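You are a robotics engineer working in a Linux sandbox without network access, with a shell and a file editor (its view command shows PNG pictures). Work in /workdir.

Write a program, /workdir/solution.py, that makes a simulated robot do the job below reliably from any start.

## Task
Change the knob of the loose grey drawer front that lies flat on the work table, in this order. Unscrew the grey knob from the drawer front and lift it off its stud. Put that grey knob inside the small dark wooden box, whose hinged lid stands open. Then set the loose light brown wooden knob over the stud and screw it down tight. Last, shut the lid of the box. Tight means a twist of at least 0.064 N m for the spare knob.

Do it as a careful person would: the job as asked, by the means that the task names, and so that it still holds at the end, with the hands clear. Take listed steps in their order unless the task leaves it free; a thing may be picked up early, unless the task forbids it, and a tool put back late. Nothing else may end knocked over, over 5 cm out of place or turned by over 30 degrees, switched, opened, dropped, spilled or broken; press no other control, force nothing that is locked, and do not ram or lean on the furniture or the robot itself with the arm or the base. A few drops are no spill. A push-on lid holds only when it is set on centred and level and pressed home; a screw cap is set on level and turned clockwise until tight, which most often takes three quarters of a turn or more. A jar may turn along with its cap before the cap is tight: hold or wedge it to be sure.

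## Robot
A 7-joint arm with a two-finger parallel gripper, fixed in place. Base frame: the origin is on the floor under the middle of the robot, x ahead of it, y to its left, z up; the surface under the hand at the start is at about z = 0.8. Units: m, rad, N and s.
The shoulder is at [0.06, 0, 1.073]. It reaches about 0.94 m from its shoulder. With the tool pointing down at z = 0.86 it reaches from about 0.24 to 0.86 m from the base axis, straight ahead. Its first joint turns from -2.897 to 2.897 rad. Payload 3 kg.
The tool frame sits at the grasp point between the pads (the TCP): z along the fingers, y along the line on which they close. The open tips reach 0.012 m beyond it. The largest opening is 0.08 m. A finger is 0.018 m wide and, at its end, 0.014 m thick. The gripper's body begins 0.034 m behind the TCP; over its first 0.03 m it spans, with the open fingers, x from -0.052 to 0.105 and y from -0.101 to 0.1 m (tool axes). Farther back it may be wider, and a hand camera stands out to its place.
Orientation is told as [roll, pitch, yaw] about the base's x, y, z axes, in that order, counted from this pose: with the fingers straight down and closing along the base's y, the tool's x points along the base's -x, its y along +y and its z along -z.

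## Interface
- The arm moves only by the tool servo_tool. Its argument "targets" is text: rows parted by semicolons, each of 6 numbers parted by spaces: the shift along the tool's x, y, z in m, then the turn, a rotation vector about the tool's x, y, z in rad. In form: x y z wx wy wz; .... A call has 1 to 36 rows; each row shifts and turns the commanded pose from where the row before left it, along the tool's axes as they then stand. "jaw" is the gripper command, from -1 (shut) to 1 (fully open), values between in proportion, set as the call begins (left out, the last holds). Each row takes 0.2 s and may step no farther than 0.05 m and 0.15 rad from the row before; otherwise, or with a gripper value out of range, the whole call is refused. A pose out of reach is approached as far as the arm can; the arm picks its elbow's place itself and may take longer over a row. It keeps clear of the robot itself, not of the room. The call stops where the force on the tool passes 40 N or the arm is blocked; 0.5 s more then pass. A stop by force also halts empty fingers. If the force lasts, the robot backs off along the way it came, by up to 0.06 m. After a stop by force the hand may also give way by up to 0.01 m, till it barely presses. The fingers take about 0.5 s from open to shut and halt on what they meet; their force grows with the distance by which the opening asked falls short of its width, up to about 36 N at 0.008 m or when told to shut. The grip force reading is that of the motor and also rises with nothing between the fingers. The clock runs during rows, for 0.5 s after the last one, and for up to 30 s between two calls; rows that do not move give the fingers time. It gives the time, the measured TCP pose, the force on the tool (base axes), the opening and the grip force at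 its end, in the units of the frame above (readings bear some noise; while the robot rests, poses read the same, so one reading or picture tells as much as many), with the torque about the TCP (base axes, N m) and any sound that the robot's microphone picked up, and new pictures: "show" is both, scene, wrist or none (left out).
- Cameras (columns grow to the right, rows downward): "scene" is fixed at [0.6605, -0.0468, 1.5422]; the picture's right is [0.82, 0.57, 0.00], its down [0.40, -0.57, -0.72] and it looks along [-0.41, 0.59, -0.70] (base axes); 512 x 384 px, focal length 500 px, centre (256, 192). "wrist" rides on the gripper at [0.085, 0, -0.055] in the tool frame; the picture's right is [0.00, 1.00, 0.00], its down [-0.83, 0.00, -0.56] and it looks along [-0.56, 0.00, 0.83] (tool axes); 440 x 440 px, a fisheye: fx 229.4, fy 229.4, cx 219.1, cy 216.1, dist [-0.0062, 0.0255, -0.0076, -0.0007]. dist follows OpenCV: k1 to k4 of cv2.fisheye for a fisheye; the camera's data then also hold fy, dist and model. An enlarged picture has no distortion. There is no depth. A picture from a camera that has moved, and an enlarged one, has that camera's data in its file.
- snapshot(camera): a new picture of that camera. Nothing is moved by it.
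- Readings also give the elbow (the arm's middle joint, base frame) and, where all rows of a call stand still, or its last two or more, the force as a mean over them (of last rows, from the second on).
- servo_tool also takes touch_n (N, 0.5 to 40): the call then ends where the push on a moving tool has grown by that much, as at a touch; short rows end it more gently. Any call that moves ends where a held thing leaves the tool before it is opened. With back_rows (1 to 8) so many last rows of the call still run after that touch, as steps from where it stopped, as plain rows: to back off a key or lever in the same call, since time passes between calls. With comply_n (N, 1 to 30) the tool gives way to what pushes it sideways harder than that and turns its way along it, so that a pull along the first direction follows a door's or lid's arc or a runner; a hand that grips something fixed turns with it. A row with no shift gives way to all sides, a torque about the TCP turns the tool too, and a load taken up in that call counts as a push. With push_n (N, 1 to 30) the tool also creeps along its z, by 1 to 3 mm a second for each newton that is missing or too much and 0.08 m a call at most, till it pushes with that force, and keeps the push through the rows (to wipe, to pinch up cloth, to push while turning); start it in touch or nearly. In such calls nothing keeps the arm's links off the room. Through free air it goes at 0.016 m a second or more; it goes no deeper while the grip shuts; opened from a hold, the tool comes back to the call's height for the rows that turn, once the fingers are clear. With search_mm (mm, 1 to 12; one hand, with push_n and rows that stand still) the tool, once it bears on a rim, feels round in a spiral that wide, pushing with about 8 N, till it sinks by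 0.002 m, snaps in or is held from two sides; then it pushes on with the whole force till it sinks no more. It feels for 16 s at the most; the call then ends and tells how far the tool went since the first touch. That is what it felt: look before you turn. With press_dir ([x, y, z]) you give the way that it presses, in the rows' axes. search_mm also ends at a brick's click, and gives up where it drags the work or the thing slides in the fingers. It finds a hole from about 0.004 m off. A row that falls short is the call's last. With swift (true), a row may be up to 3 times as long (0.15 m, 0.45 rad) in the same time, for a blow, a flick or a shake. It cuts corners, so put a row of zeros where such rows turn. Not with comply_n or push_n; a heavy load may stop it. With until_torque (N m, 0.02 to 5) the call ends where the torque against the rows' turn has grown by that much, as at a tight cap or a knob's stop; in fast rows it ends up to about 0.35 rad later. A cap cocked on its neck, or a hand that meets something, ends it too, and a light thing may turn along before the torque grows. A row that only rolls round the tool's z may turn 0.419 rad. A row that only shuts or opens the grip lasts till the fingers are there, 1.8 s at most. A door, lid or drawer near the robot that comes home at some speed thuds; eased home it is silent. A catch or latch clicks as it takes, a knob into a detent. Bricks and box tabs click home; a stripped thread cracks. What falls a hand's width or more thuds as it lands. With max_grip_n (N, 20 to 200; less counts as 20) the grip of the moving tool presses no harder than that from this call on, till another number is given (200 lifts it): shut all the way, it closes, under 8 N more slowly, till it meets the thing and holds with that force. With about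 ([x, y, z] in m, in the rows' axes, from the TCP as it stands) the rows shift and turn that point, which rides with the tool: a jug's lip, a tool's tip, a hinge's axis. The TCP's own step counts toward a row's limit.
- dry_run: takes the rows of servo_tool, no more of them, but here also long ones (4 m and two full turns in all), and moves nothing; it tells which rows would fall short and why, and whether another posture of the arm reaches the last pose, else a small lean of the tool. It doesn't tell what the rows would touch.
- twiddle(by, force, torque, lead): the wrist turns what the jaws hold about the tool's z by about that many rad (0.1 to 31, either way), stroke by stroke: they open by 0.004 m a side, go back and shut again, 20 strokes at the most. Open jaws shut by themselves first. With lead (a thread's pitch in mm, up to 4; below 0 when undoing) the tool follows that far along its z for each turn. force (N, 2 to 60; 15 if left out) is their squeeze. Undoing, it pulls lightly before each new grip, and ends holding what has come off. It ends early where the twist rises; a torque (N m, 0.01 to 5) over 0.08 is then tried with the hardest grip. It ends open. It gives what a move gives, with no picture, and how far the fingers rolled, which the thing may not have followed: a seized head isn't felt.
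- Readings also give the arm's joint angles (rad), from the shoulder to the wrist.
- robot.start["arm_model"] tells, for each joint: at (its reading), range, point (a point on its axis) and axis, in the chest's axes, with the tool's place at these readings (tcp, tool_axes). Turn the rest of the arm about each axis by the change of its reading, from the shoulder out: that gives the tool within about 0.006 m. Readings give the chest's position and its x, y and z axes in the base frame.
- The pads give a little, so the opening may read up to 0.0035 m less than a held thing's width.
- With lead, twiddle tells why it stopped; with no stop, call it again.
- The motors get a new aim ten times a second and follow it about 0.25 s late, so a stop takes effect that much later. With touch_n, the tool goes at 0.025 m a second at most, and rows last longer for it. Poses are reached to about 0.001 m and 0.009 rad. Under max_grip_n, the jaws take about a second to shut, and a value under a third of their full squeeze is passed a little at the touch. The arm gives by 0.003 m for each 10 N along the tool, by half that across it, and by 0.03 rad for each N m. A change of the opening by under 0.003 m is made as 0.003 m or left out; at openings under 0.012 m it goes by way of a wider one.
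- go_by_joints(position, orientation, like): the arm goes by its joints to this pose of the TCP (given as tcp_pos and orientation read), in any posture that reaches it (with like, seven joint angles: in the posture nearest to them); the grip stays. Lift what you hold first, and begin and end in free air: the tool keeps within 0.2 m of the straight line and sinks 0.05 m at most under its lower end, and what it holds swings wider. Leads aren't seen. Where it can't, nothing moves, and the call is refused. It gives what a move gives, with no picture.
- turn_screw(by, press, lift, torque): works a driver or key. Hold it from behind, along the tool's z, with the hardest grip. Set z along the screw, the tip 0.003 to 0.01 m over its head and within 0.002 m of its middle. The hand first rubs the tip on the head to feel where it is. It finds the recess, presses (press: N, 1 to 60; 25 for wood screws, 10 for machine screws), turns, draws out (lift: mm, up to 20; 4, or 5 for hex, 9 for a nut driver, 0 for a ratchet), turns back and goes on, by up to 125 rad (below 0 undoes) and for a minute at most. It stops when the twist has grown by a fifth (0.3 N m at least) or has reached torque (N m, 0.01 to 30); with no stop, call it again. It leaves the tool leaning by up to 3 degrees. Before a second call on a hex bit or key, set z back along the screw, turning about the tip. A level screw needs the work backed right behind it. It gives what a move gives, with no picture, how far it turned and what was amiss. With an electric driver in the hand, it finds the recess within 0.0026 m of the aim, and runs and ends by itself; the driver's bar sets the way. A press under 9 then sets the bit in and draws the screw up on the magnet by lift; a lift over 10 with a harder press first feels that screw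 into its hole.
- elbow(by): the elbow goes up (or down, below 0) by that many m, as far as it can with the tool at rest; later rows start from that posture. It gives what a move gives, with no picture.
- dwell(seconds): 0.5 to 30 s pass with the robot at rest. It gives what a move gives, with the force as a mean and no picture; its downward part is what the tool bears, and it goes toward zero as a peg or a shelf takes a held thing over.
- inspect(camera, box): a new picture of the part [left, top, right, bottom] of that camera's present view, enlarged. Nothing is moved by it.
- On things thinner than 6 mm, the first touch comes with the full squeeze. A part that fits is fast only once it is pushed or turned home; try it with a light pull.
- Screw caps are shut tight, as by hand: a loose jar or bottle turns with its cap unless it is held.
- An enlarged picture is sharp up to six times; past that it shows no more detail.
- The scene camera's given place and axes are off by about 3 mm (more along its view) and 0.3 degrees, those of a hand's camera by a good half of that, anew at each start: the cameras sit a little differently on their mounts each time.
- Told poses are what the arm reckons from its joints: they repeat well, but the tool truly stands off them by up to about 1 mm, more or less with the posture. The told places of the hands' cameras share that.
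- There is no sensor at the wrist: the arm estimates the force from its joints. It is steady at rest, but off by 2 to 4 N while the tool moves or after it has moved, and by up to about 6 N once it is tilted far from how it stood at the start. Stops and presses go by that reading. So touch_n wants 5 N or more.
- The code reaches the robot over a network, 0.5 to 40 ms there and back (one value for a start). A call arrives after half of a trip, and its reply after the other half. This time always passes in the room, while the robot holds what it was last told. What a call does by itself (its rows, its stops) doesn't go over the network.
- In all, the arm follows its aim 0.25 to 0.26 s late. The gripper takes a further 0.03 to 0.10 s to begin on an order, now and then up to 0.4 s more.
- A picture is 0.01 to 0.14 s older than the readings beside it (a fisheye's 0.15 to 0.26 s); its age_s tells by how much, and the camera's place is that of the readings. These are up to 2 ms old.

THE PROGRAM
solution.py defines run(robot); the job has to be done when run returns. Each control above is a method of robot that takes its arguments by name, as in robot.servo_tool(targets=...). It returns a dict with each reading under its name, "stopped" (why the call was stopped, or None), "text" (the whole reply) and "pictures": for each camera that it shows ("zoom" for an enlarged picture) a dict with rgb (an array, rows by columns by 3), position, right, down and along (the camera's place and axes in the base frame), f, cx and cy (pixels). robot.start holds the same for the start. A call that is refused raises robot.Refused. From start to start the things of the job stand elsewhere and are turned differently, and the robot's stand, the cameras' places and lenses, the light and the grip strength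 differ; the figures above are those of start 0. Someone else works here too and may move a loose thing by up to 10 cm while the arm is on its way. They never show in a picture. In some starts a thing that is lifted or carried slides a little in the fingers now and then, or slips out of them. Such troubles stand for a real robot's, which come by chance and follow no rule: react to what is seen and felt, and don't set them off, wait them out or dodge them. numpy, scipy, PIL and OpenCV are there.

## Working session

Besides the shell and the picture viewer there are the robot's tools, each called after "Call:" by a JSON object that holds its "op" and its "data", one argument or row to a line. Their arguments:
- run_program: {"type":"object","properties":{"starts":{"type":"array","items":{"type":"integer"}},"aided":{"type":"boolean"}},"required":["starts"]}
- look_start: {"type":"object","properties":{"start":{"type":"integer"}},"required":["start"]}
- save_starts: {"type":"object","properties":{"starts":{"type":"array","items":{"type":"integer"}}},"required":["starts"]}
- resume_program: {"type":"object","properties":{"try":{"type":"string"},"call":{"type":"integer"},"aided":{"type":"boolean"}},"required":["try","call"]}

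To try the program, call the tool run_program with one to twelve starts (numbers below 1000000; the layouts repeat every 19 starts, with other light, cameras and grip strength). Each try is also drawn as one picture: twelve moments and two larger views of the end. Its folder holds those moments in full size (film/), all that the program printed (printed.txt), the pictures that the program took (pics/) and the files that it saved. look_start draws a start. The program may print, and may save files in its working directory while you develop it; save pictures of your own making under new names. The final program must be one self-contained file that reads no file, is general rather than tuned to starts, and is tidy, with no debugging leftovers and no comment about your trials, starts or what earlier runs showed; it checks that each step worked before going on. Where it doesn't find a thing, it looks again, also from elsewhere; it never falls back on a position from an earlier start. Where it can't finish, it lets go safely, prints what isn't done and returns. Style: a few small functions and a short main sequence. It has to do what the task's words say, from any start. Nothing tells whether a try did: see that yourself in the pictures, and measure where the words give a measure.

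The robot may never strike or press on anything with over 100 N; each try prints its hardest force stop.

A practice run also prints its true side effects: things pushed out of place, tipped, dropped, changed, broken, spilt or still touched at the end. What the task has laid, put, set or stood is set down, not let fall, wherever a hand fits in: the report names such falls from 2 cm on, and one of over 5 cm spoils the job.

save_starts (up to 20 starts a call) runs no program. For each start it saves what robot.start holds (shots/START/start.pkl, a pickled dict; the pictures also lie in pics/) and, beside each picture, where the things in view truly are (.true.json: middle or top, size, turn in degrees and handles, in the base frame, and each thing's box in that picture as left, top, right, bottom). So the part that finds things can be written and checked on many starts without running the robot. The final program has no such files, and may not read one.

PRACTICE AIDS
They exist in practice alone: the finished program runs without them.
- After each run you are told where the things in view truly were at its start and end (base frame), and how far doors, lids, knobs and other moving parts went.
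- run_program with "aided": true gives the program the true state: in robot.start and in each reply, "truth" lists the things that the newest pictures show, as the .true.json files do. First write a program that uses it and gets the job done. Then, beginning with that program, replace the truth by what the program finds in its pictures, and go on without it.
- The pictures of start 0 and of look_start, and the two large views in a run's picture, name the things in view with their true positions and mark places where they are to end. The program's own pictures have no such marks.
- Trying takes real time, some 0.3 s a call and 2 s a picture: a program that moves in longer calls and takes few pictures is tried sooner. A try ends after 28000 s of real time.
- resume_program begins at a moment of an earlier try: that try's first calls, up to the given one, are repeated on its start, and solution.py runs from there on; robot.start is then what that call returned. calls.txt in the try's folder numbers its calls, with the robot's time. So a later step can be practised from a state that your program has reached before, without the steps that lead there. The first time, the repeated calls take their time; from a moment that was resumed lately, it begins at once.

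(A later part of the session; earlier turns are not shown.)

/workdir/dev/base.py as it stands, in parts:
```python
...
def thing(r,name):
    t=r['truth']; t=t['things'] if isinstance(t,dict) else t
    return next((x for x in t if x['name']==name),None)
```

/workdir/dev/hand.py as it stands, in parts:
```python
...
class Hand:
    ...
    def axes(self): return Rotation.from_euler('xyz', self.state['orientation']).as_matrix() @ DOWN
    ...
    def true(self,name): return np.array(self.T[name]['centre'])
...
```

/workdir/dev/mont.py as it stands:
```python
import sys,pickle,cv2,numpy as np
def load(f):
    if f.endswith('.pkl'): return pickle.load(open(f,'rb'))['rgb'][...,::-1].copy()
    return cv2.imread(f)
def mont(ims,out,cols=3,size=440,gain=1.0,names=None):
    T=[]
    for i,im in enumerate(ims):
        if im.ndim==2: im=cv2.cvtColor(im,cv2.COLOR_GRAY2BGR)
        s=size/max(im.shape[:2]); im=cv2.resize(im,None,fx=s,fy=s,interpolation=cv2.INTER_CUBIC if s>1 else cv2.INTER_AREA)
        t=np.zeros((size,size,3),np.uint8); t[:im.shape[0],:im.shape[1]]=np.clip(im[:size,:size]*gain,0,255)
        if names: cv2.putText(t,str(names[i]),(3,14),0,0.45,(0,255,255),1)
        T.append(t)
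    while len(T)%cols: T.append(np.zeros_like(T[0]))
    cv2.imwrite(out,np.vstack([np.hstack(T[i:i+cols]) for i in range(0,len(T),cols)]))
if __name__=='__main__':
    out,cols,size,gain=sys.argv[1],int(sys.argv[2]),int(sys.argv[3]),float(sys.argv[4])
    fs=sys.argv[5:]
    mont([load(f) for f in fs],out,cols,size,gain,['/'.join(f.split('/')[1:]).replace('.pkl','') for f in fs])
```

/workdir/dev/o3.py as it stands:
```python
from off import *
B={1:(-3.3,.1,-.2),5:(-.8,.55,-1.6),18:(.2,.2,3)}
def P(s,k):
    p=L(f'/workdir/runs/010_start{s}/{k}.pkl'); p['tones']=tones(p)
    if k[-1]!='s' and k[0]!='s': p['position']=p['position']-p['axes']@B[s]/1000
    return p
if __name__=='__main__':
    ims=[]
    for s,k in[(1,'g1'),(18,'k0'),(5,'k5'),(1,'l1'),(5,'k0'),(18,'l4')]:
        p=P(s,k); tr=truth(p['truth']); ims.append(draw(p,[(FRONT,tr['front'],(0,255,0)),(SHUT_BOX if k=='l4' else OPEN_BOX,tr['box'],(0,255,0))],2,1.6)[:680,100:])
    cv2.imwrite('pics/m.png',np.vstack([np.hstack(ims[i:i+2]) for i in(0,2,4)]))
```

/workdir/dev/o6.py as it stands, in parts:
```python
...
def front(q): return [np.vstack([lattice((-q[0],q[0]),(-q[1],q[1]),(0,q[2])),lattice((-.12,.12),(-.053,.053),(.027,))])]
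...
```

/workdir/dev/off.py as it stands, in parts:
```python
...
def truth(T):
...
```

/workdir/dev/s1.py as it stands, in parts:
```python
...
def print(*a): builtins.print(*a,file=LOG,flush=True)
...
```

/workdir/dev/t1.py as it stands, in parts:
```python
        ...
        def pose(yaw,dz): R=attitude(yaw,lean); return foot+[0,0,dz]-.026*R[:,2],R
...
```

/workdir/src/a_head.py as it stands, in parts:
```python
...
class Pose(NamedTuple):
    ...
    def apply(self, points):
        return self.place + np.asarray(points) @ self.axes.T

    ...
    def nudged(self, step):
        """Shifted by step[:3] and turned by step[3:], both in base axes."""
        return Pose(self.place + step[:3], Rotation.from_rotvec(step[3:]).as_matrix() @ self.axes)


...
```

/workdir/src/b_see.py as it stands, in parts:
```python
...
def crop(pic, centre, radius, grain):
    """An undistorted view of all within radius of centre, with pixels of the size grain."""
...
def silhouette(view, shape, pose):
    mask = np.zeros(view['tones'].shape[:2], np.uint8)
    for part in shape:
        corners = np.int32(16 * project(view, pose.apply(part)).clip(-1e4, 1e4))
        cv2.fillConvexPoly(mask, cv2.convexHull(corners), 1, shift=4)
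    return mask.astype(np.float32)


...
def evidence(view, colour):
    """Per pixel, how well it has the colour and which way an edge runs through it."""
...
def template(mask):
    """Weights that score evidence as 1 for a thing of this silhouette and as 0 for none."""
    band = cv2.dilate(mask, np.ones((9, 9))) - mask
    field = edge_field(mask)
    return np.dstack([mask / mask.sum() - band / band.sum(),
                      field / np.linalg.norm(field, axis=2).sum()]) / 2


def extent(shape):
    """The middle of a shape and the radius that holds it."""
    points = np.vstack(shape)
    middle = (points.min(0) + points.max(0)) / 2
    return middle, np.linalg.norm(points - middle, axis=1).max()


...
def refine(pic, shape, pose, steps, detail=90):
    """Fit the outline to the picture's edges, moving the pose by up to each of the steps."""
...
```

View /workdir/pics/m.png

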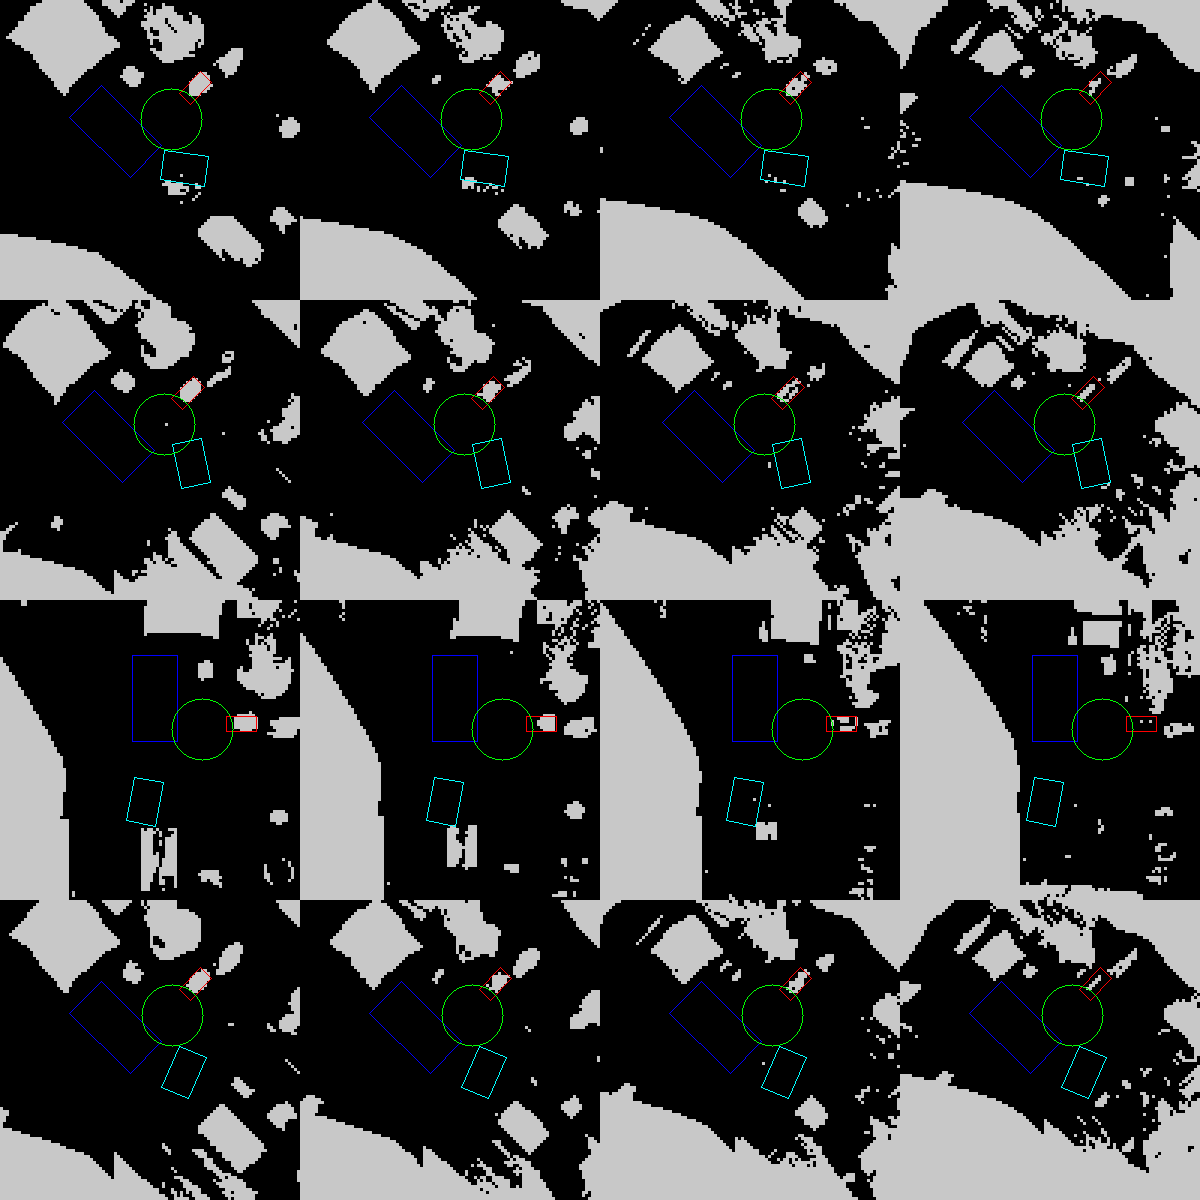

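View /workdir/pics/m2.png

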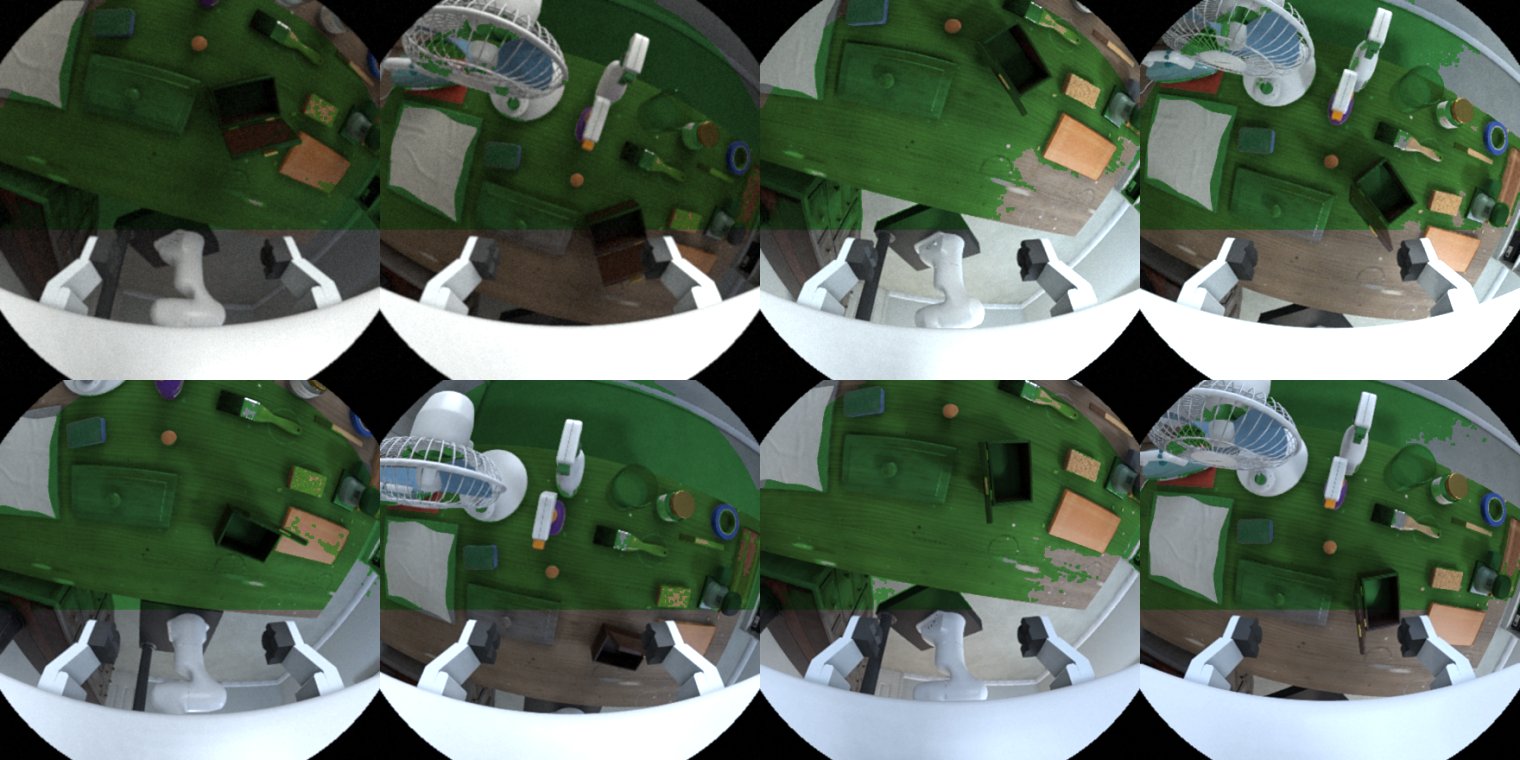

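```bash
cd /workdir/dev; cat > o13.py <<'E'
from o3 import *
warnings.simplefilter('ignore')
def parts(pic,shape,colour,pose,grain=None):
    m,r=extent(shape); view=crop(pic,pose.apply(m),1.4*r,grain or r/30); e=evidence(view,colour)*template(silhouette(view,shape,pose))*2
    return round(float(e[...,0].sum()),2),round(float(e[...,1:].sum()),2)
def free(pose,shift,tilt): return np.vstack([np.eye(6)[:3]*shift]+([np.c_[np.zeros((2,3)),pose.axes.T[:2]*tilt]] if tilt else []))
rng=np.random.default_rng(1)
for s in(1,5,18):
    for k,n,col,tilt in(('g1z','old',GREY,0),('g2z','old',GREY,0),('k2z','spare',BROWN,.2),('k4z','spare',BROWN,.3),('k5z','spare',BROWN,.3)):
        p=P(s,k); t=truth(p['truth'])[n]; out=[]
        for i in range(3):
            g=t.nudged(np.r_[rng.uniform(-.006,.006,3),rng.uniform(-1,1,3)*tilt*.6]); t0=time.time()
            q=refine(p,KNOB,g,free(g,.01,tilt)); out.append(f'{(q.place-t.place)*1000} {np.degrees(q.axes[:2,2])}')
        print(s,k,*out,parts(p,KNOB,col,q),'off',parts(p,KNOB,col,refine(p,KNOB,Pose(t.place+[.0,.03,0]),free(t,.01,tilt))),round(time.time()-t0,2))
E
python3 o13.py; cd ..; python3 dev/mont.py pics/m.png 3 450 1.4 runs/004_start0/w7z.pkl runs/005_start0/k{5z,6z}.pkl; python3 -c "
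import pickle
for f in ['runs/004_start0/w7z.pkl','runs/005_start0/k5z.pkl','runs/005_start0/k6z.pkl']:
    p=pickle.load(open(f,'rb')); print({k:(v if k not in('rgb','truth') else getattr(v,'shape',None)) for k,v in p.items()})"
```

```text
1 g1z [-0.01 -0.57 -0.74] [0. 0.] [-0.07 -0.5  -0.89] [0. 0.] [-0.06 -0.69 -0.55] [0. 0.] (-0.18, 0.7) off (-0.08, 0.08) 0.06
1 g2z [-0.16 -0.78  0.37] [0. 0.] [-0.18 -0.79  0.5 ] [0. 0.] [-0.16 -0.59  0.32] [0. 0.] (-0.19, 0.66) off (-0.09, 0.21) 0.05
1 k2z [ 0.86  0.32 -0.24] [1.84 1.03] [ 0.17 -0.28  0.19] [0.17 0.24] [ 5.61 12.26 -9.64] [-0.37  8.12] (0.43, 0.53) off (0.25, 0.08) 0.06
1 k4z [-0.46 -0.11  0.15] [-0.44  0.41] [-0.45 -0.12  0.07] [-0.43 -0.  ] [ 3.4   7.16 -2.88] [3.11 7.54] (0.48, 0.49) off (0.23, 0.11) 0.06
1 k5z [ 0.06  0.2  -0.26] [0.16 0.27] [-0.06  0.08 -0.16] [0.01 0.19] [-0.03  0.06 -0.11] [0.16 0.4 ] (0.85, 0.72) off (0.03, 0.15) 0.06
5 g1z [ 0.97  0.13 -0.32] [0. 0.] [ 1.09  0.39 -0.73] [0. 0.] [ 1.12  0.42 -0.78] [0. 0.] (-0.17, 0.7) off (-0.09, 0.11) 0.05
5 g2z [ 0.79 -0.36  0.15] [0. 0.] [ 0.86 -0.35  0.16] [0. 0.] [ 2.88  8.15 -6.35] [0. 0.] (-0.0, 0.41) off (-0.04, 0.14) 0.06
5 k2z [ 0.31  0.46 -0.73] [-2.5  -3.55] [ 0.46  1.05 -1.62] [-4.87 -5.4 ] [-0.15 -0.16  0.41] [ 0.27 -0.13] (0.86, 0.88) off (0.3, 0.07) 0.06
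5 k4z [-0.07  0.01 -0.2 ] [0.29 1.11] [-0.17 -0.33 -0.12] [0.26 0.31] [-0.21 -0.39 -0.1 ] [0.15 0.22] (0.85, 0.75) off (0.28, 0.07) 0.06
5 k5z [ 0.16 -0.02 -0.08] [ 0.23 -0.46] [ 4.21  8.38 -3.56] [2.9 6.3] [ 0.17 -0.05 -0.09] [ 0.28 -0.4 ] (0.84, 0.73) off (0.16, 0.07) 0.06
18 g1z [-0.33 -0.   -0.14] [0. 0.] [-0.4  -0.11  0.14] [0. 0.] [-0.36 -0.15  0.12] [0. 0.] (-0.12, 0.6) off (-0.09, 0.12) 0.06
18 g2z [-0.79 -0.18 -0.03] [0. 0.] [ 1.26  6.38 -5.41] [0. 0.] [-0.43  3.12 -2.59] [0. 0.] (-0.06, 0.48) off (-0.04, 0.11) 0.06
18 k2z [-0.36 -0.1  -0.23] [0.09 0.2 ] [-0.21 -0.03 -0.34] [0.03 0.01] [-0.4  -0.28 -0.08] [0.1  0.37] (0.85, 0.88) off (0.16, 0.07) 0.06
18 k4z [-0.2  -0.52  0.45] [-0.29  0.35] [-0.28 -0.54  0.5 ] [-0.33  0.51] [-0.2  -0.59  0.44] [-0.25  0.2 ] (0.88, 0.7) off (0.6, 0.13) 0.06
18 k5z [ 7.41  8.69 -3.48] [-1.52 -5.74] [0.57 0.75 0.44] [-0.25 -0.12] [0.43 0.57 0.51] [-0.35 -0.2 ] (0.89, 0.63) off (0.24, 0.17) 0.06
{'position': array([0.3215, 0.6269, 0.9477]), 'right': array([ 0.533 , -0.8461,  0.003 ]), 'down': array([-0.7007, -0.4394,  0.562 ]), 'along': array([-0.4743, -0.3016, -0.8271]), 'f': 573.0, 'cx': 226.0, 'cy': 196.2, 'age_s': 0.196, 'rgb': (440, 440, 3)}
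{'position': array([0.2013, 0.5119, 0.942 ]), 'right': array([-0.8201,  0.5723, -0.0012]), 'down': array([0.4734, 0.6796, 0.5604]), 'along': array([ 0.3215,  0.459 , -0.8283]), 'f': 783.2, 'cx': 220.2, 'cy': 129.7, 'age_s': 0.166, 'rgb': (440, 440, 3)}
{'position': array([0.2011, 0.5128, 0.9251]), 'right': array([-0.8151,  0.5792,  0.0072]), 'down': array([0.4817, 0.6709, 0.5638]), 'along': array([ 0.3218,  0.463 , -0.8259]), 'f': 763.5, 'cx': 227.9, 'cy': 60.1, 'age_s': 0.167, 'rgb': (440, 440, 3)}
```

View /workdir/pics/m.png

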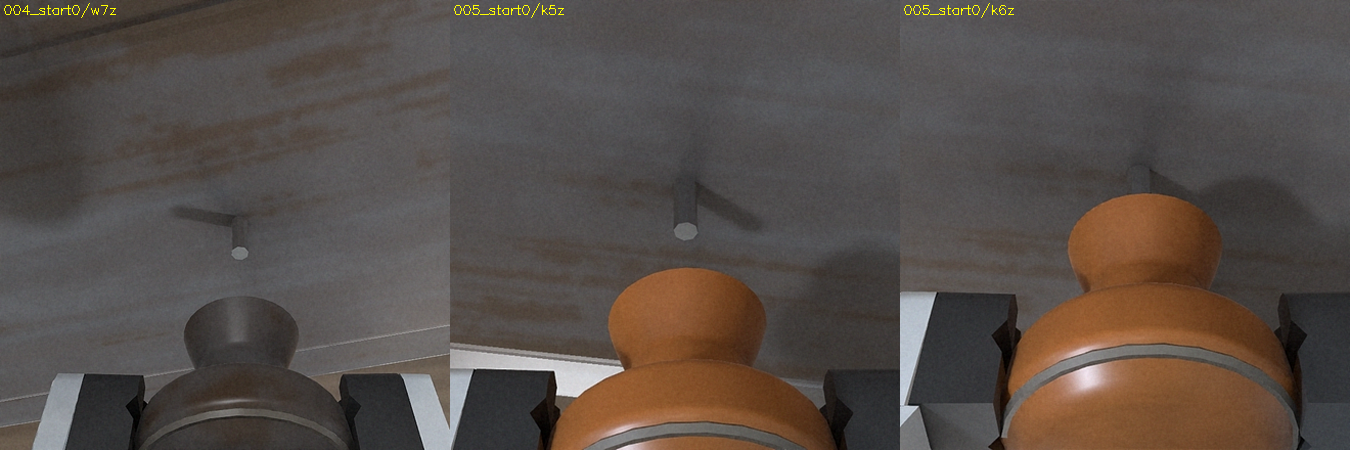

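```bash
cd /workdir/src; cat > a_head.py <<'E'
"""Swap the knob of a loose drawer front, stow the old knob in a box and shut the box."""
from typing import NamedTuple

import cv2
import numpy as np
from numpy.linalg import norm
from scipy.spatial.transform import Rotation

UP = np.array([0.0, 0.0, 1.0])
STILL = np.zeros(6)
SHOULDER = np.array([0.06, 0.0, 1.073])
TABLE = 0.8
PANEL = TABLE + 0.027       # top of the drawer front
STUD_TIP = TABLE + 0.039
RIM = 0.075                 # height of the box without its lid
LID_OPEN = np.radians(100)
STEM = 0.026                # from a knob's foot to the middle of its head
LEAD = 0.0007 / (2 * np.pi)  # of the thread, per radian


class Mishap(Exception):
    """Something went wrong that another attempt may put right."""


# Geometry

class Pose(NamedTuple):
    place: np.ndarray
    axes: np.ndarray = np.eye(3)

    def apply(self, points):
        return self.place + np.asarray(points) @ self.axes.T

    def local(self, points):
        return (points - self.place) @ self.axes

    def then(self, other):
        return Pose(self.apply(other.place), self.axes @ other.axes)

    def inverse(self):
        return Pose(-self.place @ self.axes, self.axes.T)

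    def nudged(self, step):
        """Shifted by step[:3] and turned by step[3:], both in base axes."""
        return Pose(self.place + step[:3], rotation(step[3:]) @ self.axes)


def rotation(vector):
    return Rotation.from_rotvec(vector).as_matrix()


def unit(vector):
    return vector / norm(vector)


def heading(angle):
    return np.array([np.cos(angle), np.sin(angle), 0.0])


def direction(vector):
    return np.arctan2(vector[1], vector[0])


def wrap(angle, about=0.0):
    return (angle - about + np.pi) % (2 * np.pi) - np.pi + about


def turned(yaw, tip=0.0):
    """Axes whose z is tipped from the vertical towards the heading yaw."""
    return rotation(yaw * UP) @ rotation([0, tip, 0])


def lattice(*ticks):
    return np.stack(np.meshgrid(*ticks, indexing='ij'), -1).reshape(-1, len(ticks))


def lathe(*profile):
    """Points on a turned part, from (radius, height) pairs in mm."""
    return np.array([r * heading(a) + h * UP for r, h in profile
                     for a in np.arange(36) * np.pi / 18]) / 1000


# The things. A shape is a list of convex parts. A knob's origin is the middle of its head,
# and the box's x points from its hinge to its front.

class Thing(NamedTuple):
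    name: str
    shape: list
    colour: tuple   # weights of lightness, warmth and tint that set it off from its ground
    least: float    # the agreement from which it counts as seen
    stances: list   # the ways it may rest


def on_lid(points, angle):
    """Box coordinates of points given from the hinge of a lid that is open by angle."""
    return Pose(np.array([-0.051, 0, RIM]), turned(0, -angle)).apply(points)


def box_shape(angle):
    return [lattice((-0.049, 0.049), (-0.074, 0.074), (0, RIM - 0.003)),
            on_lid(lattice((0, 0.1), (-0.074, 0.074), (0.001, 0.012)), angle),
            on_lid(lattice((0.1, 0.115), (-0.015, 0.015), (0.005, 0.008)), angle)]


def all_round(step, stop=360, height=0.0, tip=0.0):
    return [Pose(height * UP, turned(yaw, tip)) for yaw in np.radians(np.arange(0, stop, step))]


KNOB = [part - STEM * UP for part in (
    lathe((11.5, 0), (8.1, 9.5)), lathe((8.1, 9.5), (9, 14.5)),
    lathe((9, 14.5), (17.5, 21.2), (18.2, 26.4), (18, 28.9), (15.2, 32.2), (13.7, 33.3), (5, 35)))]
RESTING = [Pose(STEM * UP), *all_round(20, height=0.018, tip=1.19)]
FRONT = Thing('drawer front', [lattice((-0.142, 0.142), (-0.075, 0.075), (0, 0.018))],
              (0, -5, 0), 0.58, all_round(6, 180))
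BOX = Thing('box', box_shape(LID_OPEN), (-1.4, 0, 0), 0.56, all_round(10))
OLD = Thing('grey knob', KNOB, (0, 0, 0), 0.22, RESTING)
SPARE = Thing('wooden knob', KNOB, (0, 2.9, 0), 0.52, RESTING)
STUD = Thing('stud', [lathe((2, 0))], (4, 0, 0), 0.5, [Pose(np.zeros(3))])


E
cat > b_see.py <<'E'
# Seeing

def camera_axes(pic):
    return np.array([pic['right'], pic['down'], pic['along']])


def project(pic, points):
    seen = (points - pic['position']) @ camera_axes(pic).T
    if pic.get('model') == 'fisheye':
        aside = norm(seen[..., :2], axis=-1) + 1e-12
        angle = np.arctan2(aside, seen[..., 2])
        scale = angle * np.polyval([*pic['dist'][::-1], 1], angle ** 2) / aside
    else:
        scale = 1 / np.maximum(seen[..., 2], 1e-6)
    focal = pic['f'], pic.get('fy', pic['f'])
    return seen[..., :2] * scale[..., None] * focal + (pic['cx'], pic['cy'])


def rays(view, pixels):
    flat = (pixels - (view['cx'], view['cy'])) / view['f']
    return flat @ camera_axes(view)[:2] + view['along']


def sample(image, pixels):
    """The image at rows of pixels, NaN outside it."""
    return cv2.remap(image, pixels.astype(np.float32), None, cv2.INTER_LINEAR,
                     borderMode=cv2.BORDER_CONSTANT, borderValue=(np.nan,) * 4)


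def blur(image, sigma):
    return cv2.GaussianBlur(image, (0, 0), sigma)


def tones(pic):
    """Lightness, warmth and tint on a log scale; NaN at a fisheye's rim and on the fingers."""
    mix = np.float32([[1 / 3, 1 / 3, 1 / 3], [1, 0, -1], [0.5, -1, 0.5]])
    image = np.log(pic['rgb'].astype(np.float32) + 8) @ mix.T
    if pic.get('model') == 'fisheye':
        down, right = (np.indices(image.shape[:2]).T - (pic['cy'], pic['cx'])).T / pic['f']
        image[(np.hypot(down, right) > 1.04) | (down > 0.24)] = np.nan
    return image


def crop(pic, centre, radius, grain):
    """An undistorted view of all within radius of centre, with pixels no finer than grain."""
    along, distance = unit(centre - pic['position']), norm(centre - pic['position'])
    right = unit(np.cross(pic['down'], along))
    focal = min(distance / grain, 2 * pic['f'])
    half = int(focal * radius / distance)
    view = dict(position=pic['position'], right=right, down=np.cross(along, right), along=along,
                f=focal, cx=half, cy=half)
    pixels = project(pic, pic['position'] + rays(view, np.indices((2 * half + 1,) * 2).T))
    return dict(view, tones=sample(blur(pic['tones'], max(0.5, 0.5 * pic['f'] / focal)), pixels))


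def extent(shape):
    """The middle of a shape and the radius that holds it."""
    points = np.vstack(shape)
    middle = (points.min(0) + points.max(0)) / 2
    return middle, norm(points - middle, axis=1).max()


def edge_field(image):
    """Edge directions as doubled angles, scaled by the squared slope."""
    dy, dx = np.nan_to_num(np.gradient(np.atleast_3d(blur(image, 0.7)), axis=(0, 1)))
    return np.dstack([(dx * dx - dy * dy).sum(2), (2 * dx * dy).sum(2)])


def evidence(view, colour):
    """Per pixel, how well it has the colour and which way an edge runs through it."""
    field = edge_field(view['tones'])
    field /= norm(field, axis=2, keepdims=True) + 0.02 ** 2
    likeness = np.ma.masked_invalid(view['tones'] @ colour)
    likeness = (likeness - np.ma.median(likeness)).filled(0).clip(-0.4, 1)
    return np.dstack([likeness, field]).astype(np.float32)


def template(view, shape, pose):
    """Weights that score evidence as 1 where the shape stands at this pose and as 0 for none."""
    mask = np.zeros(view['tones'].shape[:2], np.uint8)
    for part in shape:
        corners = np.int32(16 * project(view, pose.apply(part)).clip(-1e4, 1e4))
        cv2.fillConvexPoly(mask, cv2.convexHull(corners), 1, shift=4)
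    mask = np.float32(mask)
    band, field = cv2.dilate(mask, np.ones((9, 9))) - mask, edge_field(mask)
    return np.dstack([mask / (mask.sum() + 1) - band / (band.sum() + 1),
                      field / (norm(field, axis=2).sum() + 1e-3)]) / 2


def agreement(pic, thing, pose):
    middle, radius = extent(thing.shape)
    view = crop(pic, pose.apply(middle), 1.4 * radius, radius / 30)
    return float((evidence(view, thing.colour) * template(view, thing.shape, pose)).sum())


def candidates(pic, thing, spot, reach):
    """The best matches of the thing's stances within reach of a spot, as (score, pose)."""
    middle, radius = extent(thing.shape)
    centre = spot + thing.stances[0].apply(middle * UP)
    if np.isnan(sample(pic['tones'], project(pic, centre[None, None]))).any():
        return []
    view = crop(pic, centre, 1.4 * radius + reach, radius / 30)
    seen, matches = evidence(view, thing.colour), []
    margin = int(view['cx'] * reach / (1.4 * radius + reach))
    for stance in thing.stances:
        pose = Pose(stance.place + spot, stance.axes)
        weights = template(view, thing.shape, pose)[margin:-margin, margin:-margin]
        _, score, _, corner = cv2.minMaxLoc(cv2.matchTemplate(seen, weights, cv2.TM_CCORR))
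        start = pose.apply(middle)
        ray = rays(view, project(view, start) + corner - margin)
        end = view['position'] + ray * (start - view['position'])[2] / ray[2]
        matches.append((score, Pose(pose.place + end - start, pose.axes)))
    return best(matches, 3)


def best(matches, count):
    return sorted(matches, key=lambda match: -match[0])[:count]


def outline(view, shape, pose):
    """Points on the shape that form its outline in a view, and the outline's normals."""
    hulls, points, normals = [], [], []
    for part in map(pose.apply, shape):
        pixels = project(view, part)
        ring = cv2.convexHull(pixels.astype(np.float32), returnPoints=False)[:, 0]
        ring = np.r_[ring, ring[0]]
        sides = np.diff(pixels[ring], axis=0)
        run = np.r_[0, norm(sides, axis=1).cumsum()]
        outward = sides[:, ::-1] * (1, -1) / np.diff(run)[:, None]
        hulls.append((outward, (outward * pixels[ring[1:]]).sum(1)))
        stops = np.arange(1, run[-1], 3)
        points.append(np.stack([np.interp(stops, run, axis) for axis in part[ring].T], 1))
        normals.append(outward[np.searchsorted(run, stops) - 1])
    points, normals = np.vstack(points), np.vstack(normals)
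    covering = sum((project(view, points) @ n.T - offsets).max(1) < 0.5 for n, offsets in hulls)
    return points[covering == 1], normals[covering == 1]


def edge_votes(view, shape, pose, steps):
    """A function that rates mixes of the steps by how well they lay the outline on edges."""
    points, normals = outline(view, shape, pose)
    pixels = project(view, points)
    moved = [project(view, pose.nudged(step / 100).apply(pose.local(points))) for step in steps]
    gain = 100 * ((np.array(moved) - pixels) * normals).sum(2)
    reach = int(np.abs(gain).sum(0).max()) + 4
    across = np.arange(-reach, reach + 0.1, 0.5)
    lines = sample(view['tones'], pixels[:, None] + across[:, None] * normals[:, None])
    slopes = np.nan_to_num(lines[:, 4:] - lines[:, :-4]) * np.float32([1, 2, 2])
    strength = norm(cv2.blur(slopes, (1, 3)), axis=2)
    strength /= cv2.dilate(strength, np.ones((1, 17))) + 0.08

    def rate(mixes):
        index = np.rint(2 * (mixes @ gain + reach) - 2).astype(int)
        return strength[np.arange(len(points)), index].mean(1)
    return rate


def refine(pic, shape, pose, steps):
    """Fit the outline to the picture's edges, moving the pose by up to each of the steps."""
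    (middle, radius), rng = extent(shape), np.random.default_rng(0)
    view = crop(pic, pose.apply(middle), 1.2 * radius + np.abs(steps[:, :3]).max(), radius / 90)
    for scale in (1, 0.4, 0.15):
        rate = edge_votes(view, shape, pose, steps * scale)
        mixes = rng.uniform(-1, 1, (3000, len(steps)))
        for _ in range(6):
            mixes = mixes[np.argsort(-rate(mixes))[:30]]
            brood = mixes + mixes.std(0) * rng.normal(0, 0.5, (20, *mixes.shape))
            mixes = np.vstack([mixes, *brood.clip(-1, 1)])
        pose = pose.nudged(scale * mixes[0] @ steps)
    return pose


def freedom(pic, thing, pose, depth, tilt):
    """Steps by which a rough match may be off: level ones, and if asked in depth and tilt."""
    shift = 0.07 * extent(thing.shape)[1] + 0.0007
    steps = [*np.diag([shift, shift, 0, 0, 0, 0.12 * (len(thing.stances) > 1)]),
             np.r_[depth * unit(pose.place - pic['position']), 0, 0, 0],
             *np.c_[np.zeros((2, 3)), tilt * pose.axes.T[:2]]]
    return np.array([step for step in steps if step.any()])


def locate(pic, thing, spots, reach=0.065, depth=0.0, tilt=0.0):
    """The pose at which a picture shows the thing near one of the spots, or None."""
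    rough = best([match for spot in spots for match in candidates(pic, thing, spot, reach)], 12)
    poses = [refine(pic, thing.shape, pose, freedom(pic, thing, pose, depth, tilt))
             for _, pose in rough]
    matches = [(agreement(pic, thing, pose), pose) for pose in poses]
    return best([(thing.least, None), *matches], 1)[0][1]


def ground(centre, radius, step=0.1):
    """Spots on the table around a place, within the arm's range."""
    ticks = np.arange(-(radius // step), radius // step + 1) * step
    spots = lattice(centre[0] + ticks, centre[1] + ticks, [TABLE])
    return spots[np.abs(norm((spots - SHOULDER)[:, :2], axis=1) - 0.62) < 0.33]


def clutter(pics, centre):
    """Points above the table through which none of the pictures shows dull, bare ground."""
    ticks = np.arange(-0.45, 0.45, 0.01)
    points = lattice(centre[0] + ticks, centre[1] + ticks, TABLE + np.arange(0.04, 0.3, 0.015))
    views = []
    for pic in pics:
        table = sample(pic['tones'], project(pic, ground(centre, 0.2, 0.01)[None]))[0]
        light, warmth, tint = (blur(pic['tones'], 0.7) - np.nanmedian(table, 0)).transpose(2, 0, 1)
        bare = np.float32((light < 0.55) & (np.abs(warmth + 0.07) < 0.38) & (np.abs(tint) < 0.12))
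        bare = cv2.erode(bare, np.ones((3, 3))) + 0 * light
        views.append(sample(bare, project(pic, points.reshape(len(ticks), -1, 3))).ravel())
    taken = (np.nansum(views, 0) < 0.9) & (np.isfinite(views).sum(0) > 1)
    return points[taken & (norm((points - SHOULDER)[:, :2], axis=1) > 0.5)]


E
cd ../dev; cat > off.py <<'E'
import sys,pickle,json,time,glob,warnings
sys.path.insert(0,'/workdir/dev')
for f in sorted(glob.glob('/workdir/src/[a-z]_*.py')): exec(open(f).read())
from mont import mont
np.set_printoptions(precision=2,suppress=True,linewidth=200)
L=lambda f: pickle.load(open(f,'rb'))
def start(s):
    d=L(f'/workdir/shots/{s}/start.pkl'); T={}
    for c in ('scene','wrist'):
        d['pictures'][c]['tones']=tones(d['pictures'][c])
        T.update({t['name']:t for t in json.load(open(f'/workdir/shots/{s}/pics/000_{c}.true.json'))['things']})
    return d,None,T
def truth(T):
    o={}
    if 'spare drawer front' in T: t=T['spare drawer front']; o['front']=Pose(np.r_[t['centre'][:2],.8],turned(np.radians(t['yaw'])))
    if 'keepsake box' in T and 'keepsake box lid' in T:
        t=T['keepsake box']; y=np.radians(t['yaw']+90); B=np.r_[t['centre'][:2],.8]
        if heading(y)@(B-T['keepsake box lid']['pivot'])<0: y+=np.pi
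        o['box']=Pose(B,turned(y))
    for k,n in(('spare','spare knob'),('old','wooden knob')):
        if n in T: o[k]=Pose(np.array(T[n]['centre'])+.0085*UP)
    return o
def draw(pic,items,k=1,gain=1.3):
    im=cv2.resize(np.clip(pic['rgb'][...,::-1]*gain,0,255).astype(np.uint8),None,fx=k,fy=k,interpolation=cv2.INTER_CUBIC)
    for shape,pose,c in items:
        m,r=extent(shape); v=crop(pic,pose.apply(m),r*1.3,r/60)
        for u,w in project(pic,outline(v,shape,pose)[0]): cv2.circle(im,(int((u+.5)*k),int((w+.5)*k)),0 if k==1 else 1,c,-1)
    return im
def scored(pic,thing,spots,reach=.065,depth=0,tilt=0):
    rough = best([match for spot in spots for match in candidates(pic, thing, spot, reach)], 12)
    poses = [refine(pic, thing.shape, pose, freedom(pic, thing, pose, depth, tilt)) for _, pose in rough]
    return best([(agreement(pic, thing, pose), pose) for pose in poses],99)
def LP(f):
    p=L(f if f.startswith('/') else '/workdir/runs/'+f+'.pkl'); p['tones']=tones(p); return p
E
mv ../src/c_plan.py ../src/old_c_plan.txt
cat > o13.py <<'E'
from o3 import *
rng=np.random.default_rng(1)
for s in(1,5,18):
    for k,n,th,tilt in(('g1z','old',OLD,0),('g2z','old',OLD,0),('k2z','spare',SPARE,.2),('k4z','spare',SPARE,.3),('k5z','spare',SPARE,.3)):
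        p=P(s,k); t=truth(p['truth'])[n]; out=[]
        for i in range(3):
            g=t.nudged(np.r_[rng.uniform(-.007,.007,3),rng.uniform(-1,1,3)*tilt*.6]); t0=time.time()
            sc,q=scored(p,th._replace(stances=[Pose(0*UP,g.axes)]),[g.place],.015,.012,tilt)[0]; out.append(f'{sc:.2f} {(q.place-t.place)*1000} {np.degrees(q.axes[:2,2])}')
        print(s,k,*out,round(time.time()-t0,2))
for f in ['004_start0/w7z','005_start0/k5z','005_start0/k6z']:
    p=LP(f)
    for d in([0,0,0],[.006,0,0],[0,-.006,0],[-.02,-.02,0]):
        m=scored(p,STUD,[np.array([.251,.583,.839])+d],.012); print(f,[(round(a,2),q.place*1000) for a,q in m])
E
python3 o13.py
```

```text
1 g1z 0.36 [ 0.   -0.41 -0.96] [0. 0.] 0.35 [-0.12 -0.72 -0.46] [0. 0.] 0.36 [ 0.01 -0.41 -0.94] [0. 0.] 0.03
1 g2z 0.33 [-0.17 -0.78  0.41] [0. 0.] 0.33 [-0.17 -0.79  0.43] [0. 0.] 0.33 [-0.23 -0.8   0.51] [0. 0.] 0.03
1 k2z 0.86 [ 0.07 -0.36  0.39] [0.32 0.2 ] 0.86 [ 0.24 -0.23  0.04] [0.27 0.1 ] 0.86 [ 0.21 -0.22  0.1 ] [0.21 0.24] 0.03
1 k4z 0.75 [-1.15 -2.22  0.5 ] [-2.39 -5.05] 0.82 [-0.46 -0.12  0.1 ] [-0.44  0.12] 0.74 [-1.05 -2.04  0.32] [-2.17 -4.95] 0.03
1 k5z 0.77 [-0.06  0.06 -0.09] [0.06 0.18] 0.78 [ 0.    0.15 -0.13] [0.07 0.48] 0.79 [ 0.04  0.22 -0.24] [-0.18  0.34] 0.03
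5 g1z 0.35 [ 1.09  0.27 -0.65] [0. 0.] 0.34 [ 0.91  0.01 -0.09] [0. 0.] 0.35 [ 1.13  0.46 -0.86] [0. 0.] 0.03
5 g2z 0.31 [ 0.8  -0.45  0.27] [0. 0.] 0.31 [ 0.82 -0.42  0.23] [0. 0.] 0.31 [ 0.76 -0.36  0.16] [0. 0.] 0.03
5 k2z 0.87 [-0.13 -0.14  0.45] [ 0.25 -0.24] 0.87 [-0.22 -0.2   0.49] [ 0.22 -0.28] 0.87 [-0.13 -0.1   0.4 ] [ 0.14 -0.05] 0.03
5 k4z 0.80 [-0.1  -0.22 -0.28] [0.22 0.11] 0.80 [-0.15 -0.32 -0.14] [0.15 0.03] 0.80 [-0.13 -0.29 -0.22] [0.2  0.14] 0.03
5 k5z 0.78 [ 0.14 -0.02 -0.13] [ 0.3  -0.55] 0.78 [ 0.11 -0.05 -0.05] [ 0.11 -0.38] 0.78 [ 0.15 -0.07 -0.04] [ 0.26 -0.57] 0.03
18 g1z 0.31 [-0.3   0.02 -0.22] [0. 0.] 0.30 [-0.34 -0.11  0.01] [0. 0.] 0.30 [-0.36 -0.06 -0.02] [0. 0.] 0.03
18 g2z 0.28 [-0.83 -0.26  0.14] [0. 0.] 0.28 [-0.77 -0.13 -0.05] [0. 0.] 0.27 [-0.81 -0.27  0.18] [0. 0.] 0.03
18 k2z 0.87 [-0.36 -0.21 -0.11] [0.23 0.54] 0.86 [-0.38 -0.13 -0.2 ] [-0.18  0.21] 0.87 [-0.35 -0.17 -0.22] [-0.02  0.14] 0.03
18 k4z 0.80 [-0.22 -0.63  0.44] [-0.21 -0.35] 0.77 [-0.84 -0.91 -0.16] [-3.32 -3.45] 0.81 [-0.2  -0.62  0.43] [-0.2 -0.2] 0.03
18 k5z 0.70 [ 0.08  0.13 -0.17] [-2.88 -4.69] 0.76 [0.5  0.67 0.45] [-0.32 -0.08] 0.67 [-0.26 -0.1  -0.72] [-5.18 -7.75] 0.04
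004_start0/w7z [(0.93, array([247.5 , 577.56, 839.  ]))]
004_start0/w7z [(0.94, array([247.45, 577.55, 839.  ]))]
004_start0/w7z [(0.93, array([247.48, 577.57, 839.  ]))]
004_start0/w7z [(0.37, array([222.83, 563.  , 839.  ]))]
005_start0/k5z [(0.93, array([251.41, 586.44, 839.  ]))]
005_start0/k5z [(0.93, array([251.4 , 586.43, 839.  ]))]
005_start0/k5z [(0.93, array([251.38, 586.43, 839.  ]))]
005_start0/k5z [(0.07, array([230.54, 570.96, 839.  ]))]
005_start0/k6z [(0.27, array([269.65, 592.61, 839.  ]))]
005_start0/k6z [(0.28, array([269.67, 592.58, 839.  ]))]
005_start0/k6z [(0.15, array([251.57, 581.58, 839.  ]))]
005_start0/k6z [(0.04, array([230.54, 570.46, 839.  ]))]
```

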